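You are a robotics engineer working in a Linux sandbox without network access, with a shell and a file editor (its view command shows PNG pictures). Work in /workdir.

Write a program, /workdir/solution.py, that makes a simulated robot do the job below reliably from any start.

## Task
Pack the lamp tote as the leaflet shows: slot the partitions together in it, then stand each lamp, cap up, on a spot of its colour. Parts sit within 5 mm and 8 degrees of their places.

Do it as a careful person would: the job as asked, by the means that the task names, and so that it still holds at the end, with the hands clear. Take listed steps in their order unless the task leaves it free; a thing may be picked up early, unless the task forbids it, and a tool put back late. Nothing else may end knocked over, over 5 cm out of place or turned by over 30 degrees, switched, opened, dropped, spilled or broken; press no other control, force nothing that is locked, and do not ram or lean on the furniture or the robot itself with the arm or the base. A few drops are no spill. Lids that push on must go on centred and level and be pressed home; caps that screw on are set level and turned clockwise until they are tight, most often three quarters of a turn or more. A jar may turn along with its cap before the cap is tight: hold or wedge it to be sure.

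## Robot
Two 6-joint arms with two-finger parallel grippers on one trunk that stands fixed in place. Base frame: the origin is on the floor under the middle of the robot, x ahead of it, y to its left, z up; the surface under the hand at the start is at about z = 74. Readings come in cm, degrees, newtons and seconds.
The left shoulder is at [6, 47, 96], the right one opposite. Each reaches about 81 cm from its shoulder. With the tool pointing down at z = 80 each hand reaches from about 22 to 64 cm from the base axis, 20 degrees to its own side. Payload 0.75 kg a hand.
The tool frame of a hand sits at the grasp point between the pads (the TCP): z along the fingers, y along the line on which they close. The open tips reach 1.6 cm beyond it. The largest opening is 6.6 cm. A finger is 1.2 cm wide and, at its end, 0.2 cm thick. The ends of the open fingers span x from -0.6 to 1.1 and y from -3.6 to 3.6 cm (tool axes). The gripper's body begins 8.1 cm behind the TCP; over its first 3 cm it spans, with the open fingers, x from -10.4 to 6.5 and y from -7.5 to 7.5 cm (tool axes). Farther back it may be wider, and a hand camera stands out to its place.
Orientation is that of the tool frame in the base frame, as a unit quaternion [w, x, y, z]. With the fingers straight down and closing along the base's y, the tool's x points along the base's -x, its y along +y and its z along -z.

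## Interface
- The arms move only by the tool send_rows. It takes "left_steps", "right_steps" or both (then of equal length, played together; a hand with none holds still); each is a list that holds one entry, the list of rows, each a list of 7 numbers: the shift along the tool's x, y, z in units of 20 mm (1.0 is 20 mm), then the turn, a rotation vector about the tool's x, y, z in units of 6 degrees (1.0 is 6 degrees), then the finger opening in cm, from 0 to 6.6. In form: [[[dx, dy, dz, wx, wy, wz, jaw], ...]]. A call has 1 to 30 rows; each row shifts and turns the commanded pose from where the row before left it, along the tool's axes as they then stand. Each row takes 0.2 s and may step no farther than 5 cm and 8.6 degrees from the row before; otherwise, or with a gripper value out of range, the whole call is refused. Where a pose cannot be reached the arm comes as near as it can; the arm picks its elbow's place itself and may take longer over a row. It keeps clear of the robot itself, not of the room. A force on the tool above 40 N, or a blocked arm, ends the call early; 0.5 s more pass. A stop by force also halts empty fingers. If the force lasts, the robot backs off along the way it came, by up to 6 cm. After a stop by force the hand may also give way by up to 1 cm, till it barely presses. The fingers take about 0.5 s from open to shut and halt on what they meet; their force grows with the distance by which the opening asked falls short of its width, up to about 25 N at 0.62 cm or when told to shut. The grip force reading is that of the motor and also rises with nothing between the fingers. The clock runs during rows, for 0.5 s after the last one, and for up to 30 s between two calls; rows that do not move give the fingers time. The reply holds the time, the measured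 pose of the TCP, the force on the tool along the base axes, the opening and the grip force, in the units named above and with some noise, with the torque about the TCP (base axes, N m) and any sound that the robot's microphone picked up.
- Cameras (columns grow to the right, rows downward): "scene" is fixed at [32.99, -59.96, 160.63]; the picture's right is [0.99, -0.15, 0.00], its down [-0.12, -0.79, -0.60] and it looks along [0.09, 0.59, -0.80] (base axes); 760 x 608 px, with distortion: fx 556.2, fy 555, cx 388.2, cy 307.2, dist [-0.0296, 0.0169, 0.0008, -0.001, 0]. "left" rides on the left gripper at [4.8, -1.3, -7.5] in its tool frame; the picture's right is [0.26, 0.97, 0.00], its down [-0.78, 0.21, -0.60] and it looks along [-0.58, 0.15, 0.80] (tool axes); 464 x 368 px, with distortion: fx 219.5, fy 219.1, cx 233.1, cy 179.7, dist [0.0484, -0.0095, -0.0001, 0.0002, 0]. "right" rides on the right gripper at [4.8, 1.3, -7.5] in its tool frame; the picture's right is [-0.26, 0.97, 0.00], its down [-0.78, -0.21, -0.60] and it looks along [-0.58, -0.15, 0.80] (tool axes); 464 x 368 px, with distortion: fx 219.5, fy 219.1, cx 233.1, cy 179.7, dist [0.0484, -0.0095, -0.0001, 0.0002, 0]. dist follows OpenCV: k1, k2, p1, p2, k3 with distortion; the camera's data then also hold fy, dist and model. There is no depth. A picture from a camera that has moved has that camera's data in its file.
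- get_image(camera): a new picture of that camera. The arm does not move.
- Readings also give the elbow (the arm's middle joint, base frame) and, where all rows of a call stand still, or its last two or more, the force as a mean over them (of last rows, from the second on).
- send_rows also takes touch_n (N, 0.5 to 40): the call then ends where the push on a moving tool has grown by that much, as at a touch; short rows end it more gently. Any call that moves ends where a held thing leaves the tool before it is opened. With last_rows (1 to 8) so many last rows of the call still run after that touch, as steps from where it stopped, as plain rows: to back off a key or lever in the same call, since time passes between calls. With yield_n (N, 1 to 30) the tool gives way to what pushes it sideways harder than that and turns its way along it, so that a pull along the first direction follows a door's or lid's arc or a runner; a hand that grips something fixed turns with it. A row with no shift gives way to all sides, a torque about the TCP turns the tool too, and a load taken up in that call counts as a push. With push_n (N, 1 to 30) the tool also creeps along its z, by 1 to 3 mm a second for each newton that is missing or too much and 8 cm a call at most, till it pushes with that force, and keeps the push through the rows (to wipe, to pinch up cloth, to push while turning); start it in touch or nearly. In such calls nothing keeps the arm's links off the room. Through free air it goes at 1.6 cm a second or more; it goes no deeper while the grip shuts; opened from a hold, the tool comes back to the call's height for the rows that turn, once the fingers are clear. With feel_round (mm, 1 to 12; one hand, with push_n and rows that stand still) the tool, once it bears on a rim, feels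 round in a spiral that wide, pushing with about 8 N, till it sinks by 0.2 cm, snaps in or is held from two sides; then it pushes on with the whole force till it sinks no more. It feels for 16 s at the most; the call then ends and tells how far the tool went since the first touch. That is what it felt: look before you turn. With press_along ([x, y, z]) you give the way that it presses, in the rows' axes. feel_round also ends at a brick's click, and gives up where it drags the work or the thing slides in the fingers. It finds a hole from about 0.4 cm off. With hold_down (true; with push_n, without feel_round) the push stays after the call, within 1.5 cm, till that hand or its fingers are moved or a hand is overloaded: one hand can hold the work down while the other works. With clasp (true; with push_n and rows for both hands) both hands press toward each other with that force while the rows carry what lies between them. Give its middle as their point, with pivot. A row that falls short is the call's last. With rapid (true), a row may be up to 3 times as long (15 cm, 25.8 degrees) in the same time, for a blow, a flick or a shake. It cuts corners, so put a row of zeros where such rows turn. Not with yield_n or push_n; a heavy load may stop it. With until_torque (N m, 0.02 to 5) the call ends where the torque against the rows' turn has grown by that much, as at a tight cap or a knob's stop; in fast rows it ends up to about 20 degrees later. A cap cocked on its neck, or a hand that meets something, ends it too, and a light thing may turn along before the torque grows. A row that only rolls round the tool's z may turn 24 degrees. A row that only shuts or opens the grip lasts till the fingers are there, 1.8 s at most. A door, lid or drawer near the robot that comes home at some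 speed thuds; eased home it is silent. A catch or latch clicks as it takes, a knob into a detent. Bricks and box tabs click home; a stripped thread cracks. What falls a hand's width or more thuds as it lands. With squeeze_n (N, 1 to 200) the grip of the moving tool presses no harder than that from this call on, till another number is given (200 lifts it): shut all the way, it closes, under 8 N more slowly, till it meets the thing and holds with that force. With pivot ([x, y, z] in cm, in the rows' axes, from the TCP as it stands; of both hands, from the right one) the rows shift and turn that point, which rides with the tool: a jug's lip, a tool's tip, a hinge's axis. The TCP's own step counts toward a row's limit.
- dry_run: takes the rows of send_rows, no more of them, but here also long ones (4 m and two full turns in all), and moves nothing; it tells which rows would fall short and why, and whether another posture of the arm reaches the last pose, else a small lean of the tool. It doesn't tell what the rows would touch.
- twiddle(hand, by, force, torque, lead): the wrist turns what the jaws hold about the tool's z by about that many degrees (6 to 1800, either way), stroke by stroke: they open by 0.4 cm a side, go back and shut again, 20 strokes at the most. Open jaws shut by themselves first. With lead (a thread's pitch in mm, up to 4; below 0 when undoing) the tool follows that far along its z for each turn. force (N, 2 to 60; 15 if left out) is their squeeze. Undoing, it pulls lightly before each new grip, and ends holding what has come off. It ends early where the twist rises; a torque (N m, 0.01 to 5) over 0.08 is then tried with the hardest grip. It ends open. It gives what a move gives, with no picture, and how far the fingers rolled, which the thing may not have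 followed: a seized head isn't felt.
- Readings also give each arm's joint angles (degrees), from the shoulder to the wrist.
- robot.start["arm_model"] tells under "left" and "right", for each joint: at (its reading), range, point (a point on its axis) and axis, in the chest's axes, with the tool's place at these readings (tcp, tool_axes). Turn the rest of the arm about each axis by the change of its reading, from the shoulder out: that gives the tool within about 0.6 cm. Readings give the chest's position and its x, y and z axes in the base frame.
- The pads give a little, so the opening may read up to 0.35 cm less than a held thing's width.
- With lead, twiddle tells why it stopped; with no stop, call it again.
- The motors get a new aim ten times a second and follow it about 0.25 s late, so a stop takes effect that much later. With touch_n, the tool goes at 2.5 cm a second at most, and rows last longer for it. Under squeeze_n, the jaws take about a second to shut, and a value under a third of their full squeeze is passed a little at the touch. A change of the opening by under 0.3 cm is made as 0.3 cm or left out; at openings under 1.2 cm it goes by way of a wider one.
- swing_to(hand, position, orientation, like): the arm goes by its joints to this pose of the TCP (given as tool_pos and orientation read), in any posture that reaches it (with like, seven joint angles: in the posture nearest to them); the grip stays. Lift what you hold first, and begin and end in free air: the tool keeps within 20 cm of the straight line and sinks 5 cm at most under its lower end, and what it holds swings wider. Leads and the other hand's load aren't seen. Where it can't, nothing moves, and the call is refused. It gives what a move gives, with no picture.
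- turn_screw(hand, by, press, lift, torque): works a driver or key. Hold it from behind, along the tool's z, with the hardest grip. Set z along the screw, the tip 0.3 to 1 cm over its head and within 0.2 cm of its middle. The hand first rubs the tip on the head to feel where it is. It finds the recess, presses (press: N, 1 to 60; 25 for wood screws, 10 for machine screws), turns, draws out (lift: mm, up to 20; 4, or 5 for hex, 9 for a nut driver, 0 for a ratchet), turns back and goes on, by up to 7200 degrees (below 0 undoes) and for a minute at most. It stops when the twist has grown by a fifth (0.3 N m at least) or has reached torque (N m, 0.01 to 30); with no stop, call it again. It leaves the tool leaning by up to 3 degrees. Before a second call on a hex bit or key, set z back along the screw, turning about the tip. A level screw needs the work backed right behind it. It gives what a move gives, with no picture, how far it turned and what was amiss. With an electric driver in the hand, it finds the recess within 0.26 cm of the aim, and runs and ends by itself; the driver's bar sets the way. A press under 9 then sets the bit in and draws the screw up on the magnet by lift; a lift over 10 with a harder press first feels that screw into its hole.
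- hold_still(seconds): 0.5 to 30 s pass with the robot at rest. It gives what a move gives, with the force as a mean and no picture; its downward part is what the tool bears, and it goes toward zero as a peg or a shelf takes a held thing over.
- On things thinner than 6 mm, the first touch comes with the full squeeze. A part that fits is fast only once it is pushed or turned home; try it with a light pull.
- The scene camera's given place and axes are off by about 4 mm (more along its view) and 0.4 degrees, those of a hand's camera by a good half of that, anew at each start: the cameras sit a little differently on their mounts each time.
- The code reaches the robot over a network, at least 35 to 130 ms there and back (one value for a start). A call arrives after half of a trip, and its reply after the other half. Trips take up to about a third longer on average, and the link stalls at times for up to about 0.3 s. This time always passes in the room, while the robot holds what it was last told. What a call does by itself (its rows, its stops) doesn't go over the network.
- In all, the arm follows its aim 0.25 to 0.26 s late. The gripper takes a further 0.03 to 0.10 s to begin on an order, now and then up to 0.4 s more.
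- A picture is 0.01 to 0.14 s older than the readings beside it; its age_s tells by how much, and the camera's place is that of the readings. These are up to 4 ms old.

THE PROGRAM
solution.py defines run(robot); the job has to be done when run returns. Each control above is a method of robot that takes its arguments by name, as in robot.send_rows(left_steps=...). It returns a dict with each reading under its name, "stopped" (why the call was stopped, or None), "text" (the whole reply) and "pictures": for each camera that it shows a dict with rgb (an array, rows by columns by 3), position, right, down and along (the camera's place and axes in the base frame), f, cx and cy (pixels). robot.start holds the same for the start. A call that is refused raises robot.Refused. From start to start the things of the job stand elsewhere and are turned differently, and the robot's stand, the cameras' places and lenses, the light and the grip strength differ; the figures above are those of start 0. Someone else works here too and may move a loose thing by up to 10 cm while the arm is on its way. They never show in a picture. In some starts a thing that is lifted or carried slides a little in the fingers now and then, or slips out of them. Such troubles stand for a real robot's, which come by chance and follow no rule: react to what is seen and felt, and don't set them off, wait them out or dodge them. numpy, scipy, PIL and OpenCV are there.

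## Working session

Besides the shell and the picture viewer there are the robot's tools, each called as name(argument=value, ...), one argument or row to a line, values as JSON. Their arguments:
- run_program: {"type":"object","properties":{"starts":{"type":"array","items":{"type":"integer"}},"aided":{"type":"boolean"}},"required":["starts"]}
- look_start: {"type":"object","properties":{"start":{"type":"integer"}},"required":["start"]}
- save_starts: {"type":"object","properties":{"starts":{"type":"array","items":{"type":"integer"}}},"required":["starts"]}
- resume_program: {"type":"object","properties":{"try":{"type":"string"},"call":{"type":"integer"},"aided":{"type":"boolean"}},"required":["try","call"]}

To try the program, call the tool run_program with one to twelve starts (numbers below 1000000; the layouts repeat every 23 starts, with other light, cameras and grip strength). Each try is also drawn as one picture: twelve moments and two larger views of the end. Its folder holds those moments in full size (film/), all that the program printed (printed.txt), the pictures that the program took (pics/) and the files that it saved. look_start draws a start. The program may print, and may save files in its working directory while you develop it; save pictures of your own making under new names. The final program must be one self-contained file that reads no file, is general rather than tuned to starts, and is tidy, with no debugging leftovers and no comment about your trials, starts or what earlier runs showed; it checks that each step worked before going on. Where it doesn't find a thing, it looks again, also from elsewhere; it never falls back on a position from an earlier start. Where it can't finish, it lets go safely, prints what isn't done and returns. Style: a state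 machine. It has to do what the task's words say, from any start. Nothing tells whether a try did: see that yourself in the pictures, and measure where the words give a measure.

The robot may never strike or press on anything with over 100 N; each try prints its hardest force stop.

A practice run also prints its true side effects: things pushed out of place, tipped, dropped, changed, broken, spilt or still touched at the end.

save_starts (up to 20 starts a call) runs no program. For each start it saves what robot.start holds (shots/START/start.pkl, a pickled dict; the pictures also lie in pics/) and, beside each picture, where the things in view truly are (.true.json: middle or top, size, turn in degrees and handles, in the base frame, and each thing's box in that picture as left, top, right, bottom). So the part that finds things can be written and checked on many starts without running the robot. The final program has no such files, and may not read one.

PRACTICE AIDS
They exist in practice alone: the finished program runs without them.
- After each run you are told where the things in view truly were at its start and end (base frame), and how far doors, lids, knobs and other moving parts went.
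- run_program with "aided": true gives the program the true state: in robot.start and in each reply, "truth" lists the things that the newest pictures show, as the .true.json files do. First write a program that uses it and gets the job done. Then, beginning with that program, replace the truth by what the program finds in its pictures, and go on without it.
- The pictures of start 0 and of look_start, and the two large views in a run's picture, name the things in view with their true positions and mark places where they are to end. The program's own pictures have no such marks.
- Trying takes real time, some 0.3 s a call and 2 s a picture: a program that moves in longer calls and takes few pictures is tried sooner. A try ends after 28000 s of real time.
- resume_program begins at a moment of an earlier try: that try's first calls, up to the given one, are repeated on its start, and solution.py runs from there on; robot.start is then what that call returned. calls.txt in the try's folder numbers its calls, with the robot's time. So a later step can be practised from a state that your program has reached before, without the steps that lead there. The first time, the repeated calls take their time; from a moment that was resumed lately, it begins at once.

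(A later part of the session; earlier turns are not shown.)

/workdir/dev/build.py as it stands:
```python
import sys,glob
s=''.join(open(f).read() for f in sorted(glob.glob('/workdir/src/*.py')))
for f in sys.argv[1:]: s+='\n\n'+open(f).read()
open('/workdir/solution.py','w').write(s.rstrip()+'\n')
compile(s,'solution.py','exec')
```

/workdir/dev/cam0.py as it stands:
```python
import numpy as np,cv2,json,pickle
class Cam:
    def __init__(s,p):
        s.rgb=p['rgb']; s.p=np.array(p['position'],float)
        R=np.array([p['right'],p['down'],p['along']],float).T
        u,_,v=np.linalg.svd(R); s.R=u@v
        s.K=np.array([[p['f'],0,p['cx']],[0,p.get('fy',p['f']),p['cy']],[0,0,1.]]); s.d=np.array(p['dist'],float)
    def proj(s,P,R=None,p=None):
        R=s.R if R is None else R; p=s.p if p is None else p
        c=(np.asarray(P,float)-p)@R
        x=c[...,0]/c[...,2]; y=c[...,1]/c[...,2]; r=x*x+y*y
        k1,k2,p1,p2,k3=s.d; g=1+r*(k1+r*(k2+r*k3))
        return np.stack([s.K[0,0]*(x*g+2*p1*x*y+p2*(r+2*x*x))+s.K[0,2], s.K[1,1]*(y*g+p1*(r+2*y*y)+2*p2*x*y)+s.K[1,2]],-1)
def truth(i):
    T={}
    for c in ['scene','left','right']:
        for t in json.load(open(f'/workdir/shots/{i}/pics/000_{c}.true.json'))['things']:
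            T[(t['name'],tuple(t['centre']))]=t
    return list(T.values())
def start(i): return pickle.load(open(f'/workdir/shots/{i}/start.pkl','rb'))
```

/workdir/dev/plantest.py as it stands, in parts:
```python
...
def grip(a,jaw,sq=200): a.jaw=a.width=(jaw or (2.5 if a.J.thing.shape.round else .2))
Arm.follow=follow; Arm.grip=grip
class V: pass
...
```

```bash
cd /workdir && cat src/k_job.py
```

```text
# ---------------------------------------------------------------- the job

class Goal:
    """A place in the tote and the kind of thing that belongs there."""

    def __init__(self, shape, x, y=0.0, yaw=0.0):
        self.shape, self.T = shape, flat_pose(x, y, yaw, TOTE.FLOOR)

    def error(self, T):
        """How far off a pose in the tote's frame is, in cm and in degrees."""
        off = inv(self.T) @ T
        middle = self.shape.HEIGHT / 2 * UP
        if self.shape.round:
            turn = np.arccos(np.clip(off[2, 2], -1, 1))
        else:
            turn = min(np.linalg.norm(rotvec((off @ turn)[:3, :3])) for turn in self.shape.TURNS)
        return np.linalg.norm(apply(off, middle) - middle), turn / DEG

    def met_by(self, T, shift):
        return bool((np.array(self.error(T)) < (shift, 8.0)).all())


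TOLERANCE = 0.5
STEPS = [[Goal(LONG, 0)]]
STEPS += [[Goal(SHORT, PITCH * x, yaw=np.pi / 2) for x in pair] for pair in ((-1.5, -0.5), (0.5, 1.5))]
STEPS += [[Goal(lamp, *TOTE.spot(lamp.colour, row)[:2]) for row in (-1, 1)] for lamp in LAMPS]
GOALS = [goal for step in STEPS for goal in step]
# Where on the table the looking begins, and the spots from which the cameras cover the rest of it.
MIDDLE = (42, -4)
SWEEP = [(36, 34), (36, -34), (60, -34), (60, 34), (30, 8), (30, -10), (62, 0), (26, 28), (26, -30), (44, 50),
         (44, -52), (26, 48), (26, -48), (70, -48), (70, 46)]


class Job(Planner):
    """The state machine.  Each state is a method that returns the next state."""

    MAX_TROUBLES, MAX_STEPS = 6, 400
    # A load that does not go in is next aimed a little to one side, then to the other (degrees).
    SKEWS = (0, 0.6, -0.6)

    def __init__(self, robot):
        super().__init__(robot)
        self.thing = self.goal = self.take = self.put = self.onward = self.tow_by = None
        self.hint = np.array(MIDDLE)
        self.due, self.shun, self.put_off = [], [], set()
        self.calibrated = False
        self.steps = self.corrections = self.misses = 0

    def execute(self):
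        state = self.calibrate
        while state is not None:
            self.steps += 1
            try:
                state = state()
            except (Trouble, self.robot.Refused) as trouble:
                print('Trouble in %s: %s' % (state.__name__, trouble))
                self.troubles += 1
                hopeless = self.troubles > self.MAX_TROUBLES + 1
                state = None if state == self.finish else self.finish if hopeless else self.recover
        left = [goal.shape.name for goal in GOALS if self.occupant(goal, TOLERANCE) is None]
        print('Not done: ' + ', '.join(left) if left else 'The tote is packed.')

    # What is where

    @property
    def carrier(self):
        return next((arm for arm in self.arms if arm.load is not None), None)

    @property
    def giving_up(self):
        return self.troubles >= self.MAX_TROUBLES or self.steps > self.MAX_STEPS

    def occupant(self, goal, shift=None):
        """The thing that sits in a place; a good margin is asked for, less so with each correction made."""
        shift = shift or TOLERANCE - 0.08 + 0.03 * self.corrections
        return next((t for t in self.contents(self.tote) if t.shape is goal.shape and goal.met_by(t.T, shift)), None)

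    def open_goals(self):
        """The places still to be filled in the first step that is not done."""
        steps = ([goal for goal in step if self.occupant(goal) is None] for step in STEPS)
        return next((goals for goals in steps if goals), [])

    def unpacked(self, shape):
        """The things of a kind that are to be dealt with next: those astray in the tote before any other."""
        packed = [self.occupant(goal) for goal in GOALS]
        things = [thing for thing in self.resting() if thing.shape is shape and thing not in packed]
        return [thing for thing in things if thing.base is self.tote] or things

    def missing(self):
        """The kinds of which fewer are known than the job needs, but for lamps to be sought when their turn comes."""
        needed = [TOTE, LEAFLET] + [goal.shape for goal in GOALS]
        known = [thing.shape for thing in self.things if not thing.doubted and not (thing.base and thing.base.doubted)]
        return {shape for shape in needed if known.count(shape) < needed.count(shape)} - self.put_off

    def lamps_near(self, spots, reach):
        """The lamps on the table, not yet due, that stand close by one of these spots; the nearest first."""
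        lamps = [(cdist([thing.T[:2, 3]], spots).min(), thing) for thing in self.contents(None) if thing.shape.round]
        return [thing for far, thing in sorted(lamps, key=first) if far < reach and thing not in self.due]

    def clear_away(self, lamps, shun):
        """Plan to set the first of these lamps aside that can be, far from the spots to shun; tell whether any can."""
        for thing in lamps:
            self.find_clearings(shun)
            for site in self.sites(thing, self.where(thing), thing.base, 0.4).values():
                for _, take in site.options()[:4]:
                    if self.aside(take.arm, thing, take.grip):
                        self.thing, self.goal, self.take, self.shun = thing, None, take, shun
                        self.troubles += 0.5
                        return True
        return False

    def forget(self, thing):
        """Strike a thing off the list, and note where to start looking for it."""
        self.hint = self.where(thing)[:2, 3]
        self.things = [t for t in self.things if t is not thing]

    def doubt(self, thing):
        """Give up on where a thing was thought to be."""
        if thing.shape in LAMPS:
            self.forget(thing)
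        else:
            self.hint, (thing.base or thing).doubted = self.where(thing)[:2, 3], True
        raise Trouble('the %s is not seen in its place' % thing.shape.name)

    # Ways of looking

    def go_and_see(self, arm, target, distances, cost, keep_out=()):
        """Take the arm to the best vantage that it can get to; tell whether there was one."""
        arm.jaw = OPEN
        for q in itertools.islice(self.vantages(arm, target, distances, cost, keep_out), 4):
            corners = self.route(arm, q)
            if corners is not None:
                self.run(arm, corners)
                return True
        return False

    def visit(self, target, distances, cost):
        """Bring the nearer free arm to a vantage of the target; return that arm, if any."""
        for arm in sorted(self.arms, key=lambda arm: np.linalg.norm(arm.chain.shoulder - target)):
            for _ in range(2 if arm.load is None else 0):
                if self.go_and_see(arm, target, distances, cost):
                    return arm
                self.park(self.other(arm))
        return None

    def look_down_on(self, xy, wary=False):
        arm = self.visit(np.r_[xy, TABLE_Z + 2], (28, 34, 40), lambda sight, far: 3 * sight[2] + 0.05 * far)
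        return arm and self.look(arm, wary)

    def circle(self, targets):
        """Close views, one of each target, from directions that differ."""
        views, sights = [], []
        for target in targets:
            arm = self.visit(target, (18, 23, 29), lambda sight, far: 3 * sight[2] + 0.08 * far + sum(
                3 * ramp(sight @ other, 0.85, 1) for other in sights))
            if arm is not None:
                views.append(self.snap(arm))
                self.track_tote(views[-1])
                sights.append(unit(target - views[-1].T[:3, 3]))
        for view in views:
            view.T = self.rig.camera(view.side, view.q)
        return views

    def examine(self, view, found):
        """Look closely at the lamps that a search has found, and at what may be a fallen one."""
        self.things = [thing for thing in self.things if thing not in found]
        if self.missing() & {LONG, SHORT}:
            self.reseat_plates(view)
        for lamp in (lamp for lamp in LAMPS if lamp in self.missing()):
            guesses = [thing.T for thing in found if thing.shape is lamp]
            guesses += [fit.T for fit in self.tumbled(view, lamp)[:3]]
            if guesses:
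                self.add_lamp(self.circle([apply(guesses[0], 3 * UP)] * 3), lamp, guesses)

    def telling_vantages(self, arm):
        """Vantages of the tote, those that would teach the calibration most first."""
        def gain(q):
            eye = self.rig.camera(arm.side, q)
            doubt = self.rig.doubt(lambda: eye @ inv(self.rig.camera(arm.side, q)) @ self.rig.tote)
            return -np.linalg.slogdet(doubt)[1]

        options = self.vantages(arm, self.rig.tote[:3, 3] + 2 * UP, (19, 25),
                                lambda sight, _: 3 * self.rng.random() + 5 * (sight[2] > -0.6))
        return sorted(itertools.islice(options, 25), key=gain)

    def calibrate_arm(self, arm):
        """Show the tote to the arm's camera from several postures; tell whether all views agreed."""
        self.park(self.other(arm))
        jumps, views = self.tote_jumps, 0
        for offset in ((0, 0), (0, 12), (0, -12), (10, 0), (-8, 0)):
            self.go_and_see(arm, self.rig.tote[:3, 3] + [*offset, 2], (28, 32), lambda sight, _: 3 * sight[2])
            if self.track_tote(self.snap(arm)):
                break
        for _ in range(10):
            corners = next(filter(None, (self.route(arm, q) for q in self.telling_vantages(arm))), None)
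            if corners is not None:
                self.run(arm, corners)
                views += bool(self.track_tote(self.snap(arm)))
            if views == 6:
                break
        return views == 6 and jumps == self.tote_jumps

    def watch(self, arm, helper, margin=1.06):
        """Look at the tote and the load, also with the helper's camera; return the views."""
        views = [self.snap(eye) for eye in (helper, arm) if eye is not None]
        found = [self.track_tote(view) for view in views]
        if False in found and True not in found:
            self.doubt(self.tote)
        for view in views:
            view.T = self.rig.camera(view.side, view.q)
        if arm.load is not None:
            self.fit_load(arm, views, margin)
        return views

    def post_helper(self, arm, place, column):
        """Bring the other camera to face a load that goes to this place; return its arm, if it got there."""
        helper, hand = self.other(arm), self.hand(arm)
        target, across = apply(place, [0, 0, 5.5]), (place @ inv(arm.hold))[:3, 1]
        if arm.load.shape is LONG:
            target += 6 * place[:3, 0] * np.sign((helper.chain.shoulder - target) @ place[:3, 0])
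        keep_out = np.vstack([self.balls(arm, q, hand) for q in column[::3]]) + [0, 0, 0, 1.0]

        def cost(sight, far):
            return -4 * abs(sight @ across) + 4 * abs(sight[2] + 0.65) + 0.08 * far

        return helper if self.go_and_see(helper, target, (18, 23, 29), cost, keep_out) else None

    # Ways of moving

    def pass_through(self, arm, poses, learn=True):
        path = [self.rig.motors(arm.side, T) for T in poses]
        if any(q is None for q in path):
            raise Trouble('the place is beyond the %s arm' % arm.side)
        if not arm.follow(path, learn):
            raise Trouble('the %s arm was stopped: %s' % (arm.side, arm.stopped))

    def glide(self, arm, T, step=0.8, learn=True):
        """Take the tool straight to the pose T."""
        start = arm.T
        way = twist_between(start, T)
        n = max(1, int(np.ceil(arm.miss(T) / step)))
        self.pass_through(arm, [twisted(start, way * (k + 1) / n) for k in range(n)], learn)

    def column_at(self, arm, T, depth):
        column = self.column(arm, T, self.hand(arm), depth)
        if column is None:
            raise Trouble('the place is beyond the %s arm' % arm.side)
        return column

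    def rise(self, arm, depth):
        """Go up to the travel level, plumb for as much of this depth as the arm can."""
        start, hand = arm.T, self.hand(arm)
        depth = min(depth, self.ascent(arm, start, hand, 0.3)[-1][2, 3] - start[2, 3])
        depth = next((d for d in (depth, depth / 2) if self.column(arm, start, hand, d, -0.3)), 0.3)
        self.pass_through(arm, [shifted(start, 0.3 * UP)] + self.ascent(arm, start, hand, depth)[1:])

    def let_go(self, arm, base, place, depth):
        """Open the hand over a load that has come to rest at about this place, and rise."""
        thing = arm.load
        T = shifted(place, (self.where(thing) - place)[:3, 3] * [1, 1, 0])
        arm.grip(max(thing.shape.jaw(T) - 0.4, arm.width + 0.9))
        arm.load = None
        thing.base, thing.cov = base, on_table(2, 0.2)
        thing.T = T if base is None else inv(self.where(base)) @ T
        self.rise(arm, depth)

    def lower(self, arm, place):
        """Lower the load to a pose; tell whether it got there."""
        T = place @ inv(arm.hold)
        T = shifted(T, -arm.load.shape.DRIFT * unit(self.wrist(arm, T) * [1, 1, 0]))
        self.glide(arm, T, 0.6, False)
        if arm.T[2, 3] - T[2, 3] > 0.3:
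            self.glide(arm, shifted(T, -0.4 * UP), 0.6, False)
        return arm.T[2, 3] - T[2, 3] < 0.35

    # The states

    def calibrate(self):
        self.rig.put_tote(flat_pose(*MIDDLE, 0))
        self.seek_leaflet(self.overview())
        self.calibrated = all(self.calibrate_arm(arm) for arm in self.arms[::-1])
        if self.calibrated:
            return self.survey
        self.rig.forget()
        self.things = [thing for thing in self.things if thing is not self.tote]
        raise Trouble('the views of the tote do not agree')

    def survey(self):
        for k, xy in enumerate(SWEEP):
            if k >= 5 and not self.missing():
                break
            self.look_down_on(xy)
        return self.search if self.missing() else self.choose

    def choose(self):
        goals = self.open_goals()
        if not goals or self.giving_up:
            return self.finish if goals else self.inspect
        self.due, self.tow_by, self.misses = self.unpacked(goals[0].shape), None, 0
        if not self.due:
            self.put_off.clear()
            raise Trouble('no %s is known' % goals[0].shape.name)
        strays = [lamp for shape in LAMPS for lamp in self.unpacked(shape) if lamp.base is self.tote]
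        self.corrections += self.due[0].base is self.tote
        if self.clear_away([lamp for lamp in strays if lamp not in self.due], []):
            return self.fetch
        self.thing, self.goal, self.take = self.best_move(self.due, goals)
        return self.make_room if self.take is None else self.fetch

    def make_room(self):
        spots = [T[:2, 3] for T in (self.where(self.due[0]), self.rig.tote @ self.goal.T)]
        for thing in self.due:
            if thing.base is not None and thing.base.shape in HOLDERS:
                self.thing, (self.take, self.tow_by) = thing, self.towing(thing)
            elif thing.base is None and thing.T[2, 2] < 0:
                if not self.clear_away(self.lamps_near([apply(thing.T, 6 * UP)[:2]], 7), spots):
                    self.thing, (self.take, self.tow_by) = thing, self.sweeping(thing)
            if self.take is not None:
                return self.fetch
        if not self.clear_away(self.lamps_near(spots, 14), spots):
            raise Trouble('no grip is found for the %s' % self.goal.shape.name)
        return self.fetch

    def sight(self, arm, thing, take, close):
        """Look at a thing that is about to be taken; the tool's pose for it, or None if the plan no longer fits."""
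        before, seen = self.where(thing), thing.base or thing
        view = self.look(arm)
        if thing.base is self.tote:
            if thing in self.recheck([view]) and thing.shape.round:
                self.doubt(thing)
        elif seen in view.denies or close and seen not in view.confirms:
            self.doubt(thing)
        elif thing.base is not None:
            self.fit_seated(view, thing)
        site = Site(self, arm, thing, self.where(thing), thing.base, 0)
        T = site.place @ take.turn @ take.grip
        return T if distance(before, site.place) < 1.0 and np.isfinite(site.crowding(T, take.grip)) else None

    def fetch(self):
        thing, take, arm = self.thing, self.take, self.take.arm
        arm.jaw = jaw = thing.shape.jaw(self.where(thing))
        arm.sync()
        self.travel(arm, self.column_at(arm, self.where(thing) @ take.turn @ take.grip, take.depth))
        T = self.sight(arm, thing, take, False)
        if T is not None:
            self.pass_through(arm, self.ascent(arm, T, self.hand(arm), take.depth)[:3:-1] + [shifted(T, 3 * UP)])
            T = self.sight(arm, thing, take, True)
        if T is None:
            self.rise(arm, 0.3)
            return self.choose
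        arm.settle(shifted(T, 3 * UP), 0.2)
        self.glide(arm, T)
        arm.settle(T, 0.3, 4)
        if arm.miss(T) <= 0.5 and thing.shape.round and self.tow_by is not None:
            return self.sweep
        if arm.miss(T) > 0.5 or not arm.take(thing, T, take.grip):
            arm.grip(jaw)
            if thing.shape.round:
                self.forget(thing)
            raise Trouble('the fingers did not get hold of the %s' % thing.shape.name)
        if self.tow_by is not None:
            return self.tow
        if thing.base is self.tote and not thing.shape.round and self.goal.error(thing.T)[0] < 1.0:
            return self.straighten
        self.rise(arm, take.depth)
        arm.check_load()
        if thing.shape.round:
            self.fit_load(arm, [self.snap(arm)])
        return self.carry

    def tow(self):
        arm, thing, holder = self.carrier, self.thing, self.thing.base
        holder.T, holder.cov = twisted(holder.T, self.tow_by), on_table(2, 0.5)
        upright = pose(turn_z(flat_of(self.take.turn)[2]))
        arm.load = None
        self.glide(arm, holder.T @ thing.T @ upright @ self.take.grip, 0.4, False)
        arm.grip(thing.shape.JAW + 0.6)
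        self.rise(arm, TABLE_DEPTH)
        self.look(arm)
        return self.choose

    def sweep(self):
        arm, thing = self.take.arm, self.thing
        thing.T = twisted(thing.T, self.tow_by)
        self.forget(thing)
        self.troubles += 0.5
        self.glide(arm, thing.T @ self.take.grip, 0.4, False)
        self.rise(arm, TABLE_DEPTH)
        return self.search

    def straighten(self):
        arm, thing = self.carrier, self.thing
        local = max((self.goal.T @ turn for turn in thing.shape.TURNS), key=lambda T: T[:3, 0] @ thing.T[:3, 0])
        self.glide(arm, self.rig.tote @ local @ inv(arm.hold), 0.4, False)
        self.let_go(arm, self.tote, self.rig.tote @ local, TOTE_DEPTH)
        self.rig.loosen_tote(0.2, 1.0)
        self.recheck(self.circle([apply(self.where(thing), 4 * UP)] * 2))
        return self.choose

    def carry(self):
        arm, thing = self.carrier, self.thing
        grip = inv(arm.hold)
        if self.goal is None or self.giving_up:
            self.find_clearings(self.shun)
            self.onward = self.aside(arm, thing, grip)
            if self.onward is None:
                raise Trouble('no room is found for the %s' % thing.shape.name)
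            return self.set_down
        place = self.rig.tote @ self.goal.T
        self.put = Site(self, arm, thing, place, self.tote, 0.15).access(grip)
        if self.put is not None and self.put.cost < DETOUR_COST + 1:
            return self.insert
        self.find_clearings()
        for lying, slack in itertools.product((False, True)[:1 + thing.shape.round], (1.0, 0.3)):
            targets = self.sites(thing, place, self.tote, slack)
            self.onward = self.relay(arm, thing, grip, targets, lying) if thing.shape.round else \
                self.pass_on(arm, thing, targets)
            if self.put is not None and (self.onward is None or self.onward[0] > self.put.cost - 1.5):
                return self.insert
            if self.onward is not None:
                return self.set_down if thing.shape.round else self.hand_over
        raise Trouble('no way on is found for the %s' % thing.shape.name)

    def set_down(self):
        arm = self.carrier
        _, place, put = self.onward
        place = place @ put.turn
        self.travel(arm, self.column_at(arm, place @ inv(arm.hold), put.depth))
        view = self.look(arm)
        self.fit_load(arm, [view])
        if self.space(0).gaps(moved_balls(place, self.thing.shape.balls())).min() < 0.5:
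            return self.carry
        column = self.column_at(arm, place @ inv(arm.hold), put.depth)
        self.pass_through(arm, [self.rig.tool(arm.side, q) for q in column[:0:-1]])
        if not self.lower(arm, shifted(place, -0.05 * UP)):
            raise Trouble('the %s does not come down on the table' % self.thing.shape.name)
        self.let_go(arm, None, place, put.depth)
        self.look(arm)
        return self.choose

    def hand_over(self):
        giver, thing = self.carrier, self.thing
        taker = self.other(giver)
        grip, place = self.onward[2:]
        self.travel(giver, [self.solve(giver, place @ inv(giver.hold))])
        taker.jaw = thing.shape.JAW
        taker.sync()
        self.run(taker, self.route(taker, self.solve(taker, place @ grip @ self.BACK_OFF)))
        self.fit_load(giver, [self.snap(giver), self.snap(taker)])
        if self.hands_apart(thing.shape, inv(giver.hold), grip) < 0.5:
            return self.carry
        T = self.where(thing) @ grip
        taker.settle(T @ self.BACK_OFF, 0.2)
        self.glide(taker, T)
        taker.settle(T, 0.12, 4)
        if taker.miss(T) > 0.5 or not taker.take(thing, T, grip):
            taker.grip(thing.shape.JAW)
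            self.glide(taker, T @ self.BACK_OFF)
            raise Trouble('the other hand did not get hold of the %s' % thing.shape.name)
        giver.grip(thing.shape.JAW)
        giver.load = None
        self.glide(giver, giver.T @ self.BACK_OFF)
        self.fit_load(taker, [self.snap(giver), self.snap(taker)])
        self.park(giver)
        return self.carry

    def insert(self):
        arm, thing, local = self.carrier, self.thing, self.goal.T @ self.put.turn
        planned = self.rig.tote @ local
        column = self.column_at(arm, planned @ inv(arm.hold), TOTE_DEPTH)
        self.travel(arm, column)
        helper = self.post_helper(arm, planned, column)
        self.watch(arm, helper)
        place = self.rig.tote @ local
        site = Site(self, arm, thing, place, self.tote, 0)
        if distance(planned, place) > 1.0 or not np.isfinite(site.crowding(place @ inv(arm.hold), inv(arm.hold))):
            return self.carry
        skew = -np.sign(arm.chain.shoulder[1]) * self.SKEWS[self.misses % len(self.SKEWS)] * DEG
        (above, check), *stages = thing.shape.entry(inv(arm.hold), skew)
        self.glide(arm, place @ above @ inv(arm.hold))
        if check:
            self.watch(arm, helper)
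        T = self.rig.tote @ local @ above @ inv(arm.hold)
        arm.settle(T)
        if arm.miss(T) > 0.5:
            raise Trouble('the %s does not come to rest over its place' % thing.shape.name)
        for stage, check in stages:
            through = self.lower(arm, self.rig.tote @ local @ stage)
            if through and check:
                self.rig.loosen_tote(0.1, 0.4)
                self.watch(arm, helper, 1.5)
                P = thing.shape.balls()[:, :3]
                off = (apply(inv(self.rig.tote @ local @ stage) @ self.where(thing), P) - P)[P[:, 2] < 5]
                through = max(abs(off[:, :2]).max(), off[:, 2].max()) < 0.55
            if not through:
                self.rig.loosen_tote(0.2, 1.0)
                self.misses += 1
                raise Trouble('the %s does not go in' % thing.shape.name)
        self.let_go(arm, self.tote, self.rig.tote @ local, TOTE_DEPTH)
        self.rig.loosen_tote(0.1, 0.4)
        self.recheck(self.watch(arm, helper))
        self.troubles *= self.occupant(self.goal) is None
        return self.choose

    def inspect(self):
        for thing in self.recheck(self.circle([apply(self.rig.tote, [x, 0, 6]) for x in (-4, -9, 4, 9)])):
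            if thing.shape.round:
                self.doubt(thing)
        return self.choose if self.open_goals() else self.finish

    def recover(self):
        for arm in self.arms:
            arm.sync()
            if arm.load is not None and not arm.holds():
                self.forget(arm.load)
                arm.load = None
            if arm.load is None and arm.width < SHORT.JAW - 0.5:
                arm.grip(SHORT.JAW)
            self.rise(arm, TOTE_DEPTH)
        return self.resume

    def resume(self):
        if self.giving_up:
            return self.finish if self.carrier is None else self.carry
        if not self.calibrated:
            return self.calibrate
        return self.search if self.missing() else self.choose if self.carrier is None else self.carry

    def search(self):
        around = [self.hint + 11 * heading(a)[:2] for a in np.arange(4) * np.pi / 2]
        for xy in [self.hint, None] + around + SWEEP:
            known = list(self.things)
            view = self.overview() if xy is None else self.look_down_on(xy, True)
            if xy is None:
                self.review(view)
            if view is not None:
                self.examine(view, [thing for thing in self.things if thing not in known and thing.shape.round])
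            if not self.missing():
                return self.resume
        if all(shape.round and (self.unpacked(shape) or shape is not self.open_goals()[0].shape)
               for shape in self.missing()):
            self.put_off |= self.missing()
            return self.resume
        self.troubles += self.MAX_TROUBLES / 2 - 1
        raise Trouble('not found: ' + ', '.join(shape.name for shape in self.missing()))

    def finish(self):
        for arm in self.arms:
            self.rise(arm, 1.0)
        for arm in self.arms:
            self.park(arm)


def run(robot):
    Job(robot).execute()
```

```bash
cd /workdir && sed -i 's/^Arm.follow=follow; Arm.grip=grip/Arm.follow=follow; Arm.grip=grip; Arm.sync=lambda a:None; Arm.check_load=lambda a:None/' dev/plantest.py && (for g in "0 1 2 3 4 5 6 7 8 9 10 11" "12 13 14 15 16 17 18 19 20 21 22"; do timeout 570 python dev/plantest.py $g > tmp/pt_${g%% *}.txt 2>&1 & done; wait); cat tmp/pt_0.txt tmp/pt_12.txt | cut -c1-70 | head -60; grep -c -E "TROUBLE|Traceback" tmp/pt_0.txt tmp/pt_12.txt; grep -o "TOW[^]]*]" tmp/pt_0.txt tmp/pt_12.txt
```

```text
0 15s/3 | lo L(-11.4,3.5)20 >L(-11.4,3.5)20:0.2 | sh R(-2.4,3.5)20 >R(
1 20s/5 | lo R(-12.6,3.5)40 ~[28.  9.] >L(-0.6,3.5)10:0.1 | sh R(-4.8,
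2 15s/3 | lo R(-10.2,3.5)20 >R(-10.2,3.5)20:0.3 | sh R(-2.4,3.5)10 >R(
3 13s/2 | lo L(-10.2,3.5)30 >L(-10.2,3.5)30:0.2 | sh R(-3.0,3.5)20 >R(
4 10s/1 | lo R(-5.4,3.5)10 >R(-5.4,3.5)10:0.1 | sh R(-3.0,3.5)0 >R(-3.
5 9s/1 | lo R(-0.6,3.5)0 >R(-0.6,3.5)0:0.0 | sh R(-3.0,3.5)0 >R(-3.0,3
6 20s/3 | lo L(-10.2,3.5)20 >L(-10.2,3.5)20:0.1 | sh R(-4.8,3.5)20f ~[
7 14s/3 | lo L(-6.6,3.5)20 >L(-6.6,3.5)20:0.1 | sh R(-2.4,3.5)20 >R(-2
8 11s/2 | lo R(-5.4,3.5)10 >R(-5.4,3.5)10:0.1 | sh R(-3.0,3.5)10 >R(-3
9 14s/2 | lo L(-12.6,4.0)30 ~[28. -0.] >R(5.4,3.5)0f:0.1 | sh R(-3.0,3
10 13s/1 | lo R(-4.2,3.5)20 >R(-4.2,3.5)20:0.1 | sh R(-3.0,3.5)0 >R(-3
11 10s/1 | lo R(-5.4,3.5)20 >R(-5.4,3.5)20:0.2 | sh R(-2.4,3.5)10 >R(-
12 11s/2 | lo L(-10.2,3.5)20 >L(-10.2,3.5)20:0.1 | sh R(-3.0,3.5)10 >R
13 11s/2 | lo R(-4.2,3.5)10 >R(-4.2,3.5)10:0.1 | sh R(-3.0,3.5)0 >R(-3
14 17s/3 | lo L(-6.6,3.5)10 >L(-6.6,3.5)10:0.0 | sh R(-2.4,3.5)20 >R(-
15 11s/2 | lo L(-10.2,3.5)20 >L(-10.2,3.5)20:0.1 | sh R(-2.4,3.5)30 >R
16 11s/2 | lo R(-5.4,3.5)10 >R(-5.4,3.5)10:0.1 | sh R(-3.0,3.5)0 >R(-3
17 12s/2 | lo R(-4.2,3.5)10 >R(-4.2,3.5)10:0.0 | sh R(-3.0,4.0)30 >R(-
18 11s/2 | lo R(-0.6,3.5)0 >R(-0.6,3.5)0:0.0 | sh R(-2.4,3.5)10 >R(-2.
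19 10s/1 | lo R(-6.6,3.5)20 >R(-6.6,3.5)20:0.1 | sh R(-1.8,4.0)40 >R(-
20 17s/4 | lo R(-12.6,4.0)30/8 TOW[-8.  -1.7 -1.1] | lo R(-11.4,3.5)20
21 19s/4 | lo L(-10.2,3.5)20 >L(-10.2,3.5)20:0.1 | sh R(-4.8,3.5)30f ~
22 11s/2 | lo L(-11.4,3.5)20 >L(-11.4,3.5)20:0.1 | sh R(-3.0,4.0)20 >R
tmp/pt_0.txt:0
tmp/pt_12.txt:0
tmp/pt_12.txt:TOW[-8.  -1.7 -1.1]
```

```bash
cd /workdir && cat src/g_arm.py
```

```text
# ---------------------------------------------------------------- arms


class Trouble(Exception):
    """A step did not work out as planned."""


class Arm:
    """One arm, steered in joint space.

    Each joint trails its command by its load and by a friction that changes sides with the
    direction of travel.  Both are added to the commands, and what is left is learned from the
    readings.
    """

    ROW_SHIFT, ROW_TURN = 4.6, 8.0 * DEG
    # A move ends in a slight rolling to and fro (degrees), which brings the joints closer to their aims.
    SHIVER = (0.4, -0.8, 0.8, -0.8, 0.4, 0)

    def __init__(self, robot, rig, side):
        self.robot, self.rig, self.side, self.chain = robot, rig, side, rig.chains[side]
        self.take_readings(robot.start)
        self.order = None
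        self.lean = np.zeros(6)
        self.trim = np.zeros((2, 6))
        self.jaw = OPEN
        self.load = self.hold = None

    def take_readings(self, reply):
        self.q, self.posture = self.chain.read(reply, self.side), list(reply[self.side + '_joint angles'])
        self.width = reply[self.side + '_gripper_width']
        self.stopped = reply.get('stopped') or ('out of reach' if 'out of reach' in reply['text'] else None)

    @property
    def T(self):
        return self.rig.tool(self.side, self.q)

    def trail(self, q, lean):
        """How far the commands must lie from q, with each joint last moved toward lean (-1 to 1)."""
        T, elbow, wrist, axes = self.chain.frames(q)
        hand = wrist + 10 * T[:3, 2] - T[:3, 0]
        level = np.cross(axes, UP)
        upper = (0.8 * elbow + 0.8 * wrist + hand - 2.6 * self.chain.shoulder) @ level[1] / 100
        fore = (0.8 * wrist + hand - 1.8 * elbow) @ level[2] / 50
        roll, pitch = level[3:5] @ (hand - wrist) / 10
        sag = np.array([0, -1.4 * upper, -0.35 * fore, -0.4 * roll, -0.33 * pitch, 0])
        friction = np.array([0.1, 0.36 + 0.78 * abs(upper), 0.42, 0.08, 0.2, 0.12])
        trim = (self.trim[0] * (1 - lean) + self.trim[1] * (1 + lean)) / 2
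        return (sag + friction * lean) * DEG + trim

    def sync(self):
        """Give an outright command: rows count from the command before them, so their small errors add up."""
        self.trim /= 2
        order = self.q + self.trail(self.q, np.zeros(6))
        T = self.chain.fk(order)
        x, y, z, w = Rotation.from_matrix(T[:3, :3]).as_quat().tolist()
        try:
            self.take_readings(self.robot.swing_to(hand=self.side, position=T[:3, 3].tolist(),
                                                   orientation=[w, x, y, z], like=self.posture))
            self.order, self.lean = order, np.zeros(6)
        except self.robot.Refused:
            self.order = self.q if self.order is None else self.order

    def rows(self, a, b):
        """Rows that take the command from the joint angles a to b."""
        A, B = self.chain.fk(a), self.chain.fk(b)
        step = inv(A) @ B
        turn = rotvec(step[:3, :3])
        if np.linalg.norm(step[:3, 3]) > self.ROW_SHIFT or np.linalg.norm(turn) > self.ROW_TURN:
            return self.rows(a, (a + b) / 2) + self.rows((a + b) / 2, b)
        return [np.r_[step[:3, 3] / 2, turn / (6 * DEG), self.jaw].tolist()]

    def send(self, rows, **options):
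        for k in range(0, len(rows), 30):
            self.take_readings(self.robot.send_rows(**{self.side + '_steps': [rows[k:k + 30]]}, **options))
            if self.stopped:
                self.order = None
                return False
        return True

    def follow(self, path, learn=True):
        """Pass through these motor angles, one row each; tell whether nothing stopped the arm."""
        if self.order is None:
            self.sync()
        rows, last, start = [], self.q, self.q
        for q in path:
            lean = np.clip(self.lean + (q - last) / (0.02 * DEG), -1, 1)
            order = q + self.trail(q, lean)
            rows += self.rows(self.order, order)
            self.order, self.lean, last = order, lean, q
        if not self.send(rows + [[0, 0, 0, 0, 0, roll / 6, self.jaw] for roll in self.SHIVER]):
            return False
        if learn and abs(last - self.q).max() < 4 * DEG:
            miss, moved = np.clip(last - self.q, -0.8 * DEG, 0.8 * DEG), abs(self.q - start) > 0.02 * DEG
            for j in np.flatnonzero((abs(self.lean) == 1) & (moved | (miss * self.lean > 0))):
                self.trim[:, j] += 0.4 * miss[j]
                self.trim[int(self.lean[j] > 0), j] += 0.15 * miss[j]
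        return True

    def miss(self, T):
        """How far the fingers, or any part of the load, lie from where the tool pose T has them."""
        P = grid((-2, 2), (-2, 2), [PAD]) if self.load is None else apply(self.hold, self.load.shape.balls()[:, :3])
        return np.linalg.norm(apply(T, P) - apply(self.T, P), axis=1).max()

    def settle(self, T, within=0.12, tries=10):
        """Close in on the tool pose T in free air, asking less at the last tries; joints near enough are left alone."""
        q = self.rig.motors(self.side, T)
        for k in range(tries):
            if self.miss(T) < within * max(1, (k - 3) / 2):
                break
            off = np.array([self.miss(self.rig.tool(self.side, self.q + step)) for step in np.diag(q - self.q)])
            if not self.follow([np.where(off > min(within / 2.5, off.max() / 2), q, self.q)]):
                break

    def holds(self):
        return self.load is not None and self.load.shape.HELD[0] < self.width < self.load.shape.HELD[1]

    def check_load(self):
        if not self.holds():
            raise Trouble('the %s is not in the fingers' % self.load.shape.name)

    def take(self, thing, T, grip):
        """Close on a thing on which the tool pose T has this grip; tell whether it is held.

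        The pads draw the thing into their plane.
        """
        self.grip(0, thing.shape.SQUEEZE)
        if not thing.shape.HELD[0] < self.width < thing.shape.HELD[1]:
            return False
        pads = pose(None, PAD * UP)
        off = twist_between(pads, inv(self.T) @ T @ pads) * [0, 1, 0, 1, 0, 1]
        self.load, self.hold = thing, twisted(pads, off) @ inv(grip @ pads)
        return True

    def grip(self, jaw, squeeze=200):
        if self.order is None:
            self.sync()
        self.jaw = jaw
        self.send([[0, 0, 0, 0, 0, 0, jaw]] * 2, squeeze_n=squeeze)
```

```bash
cd /workdir && python dev/build.py && python dev/lint.py && cp solution.py tmp/solution_040.py && rm -rf tmp/src_040 && cp -r src tmp/src_040 && md5sum solution.py && df -h . | tail -1
```

```text
2528 lines
13f94d29064d9514a6287ba159822ccd  solution.py
/dev/vda        252G   11G   71G  14% /
```

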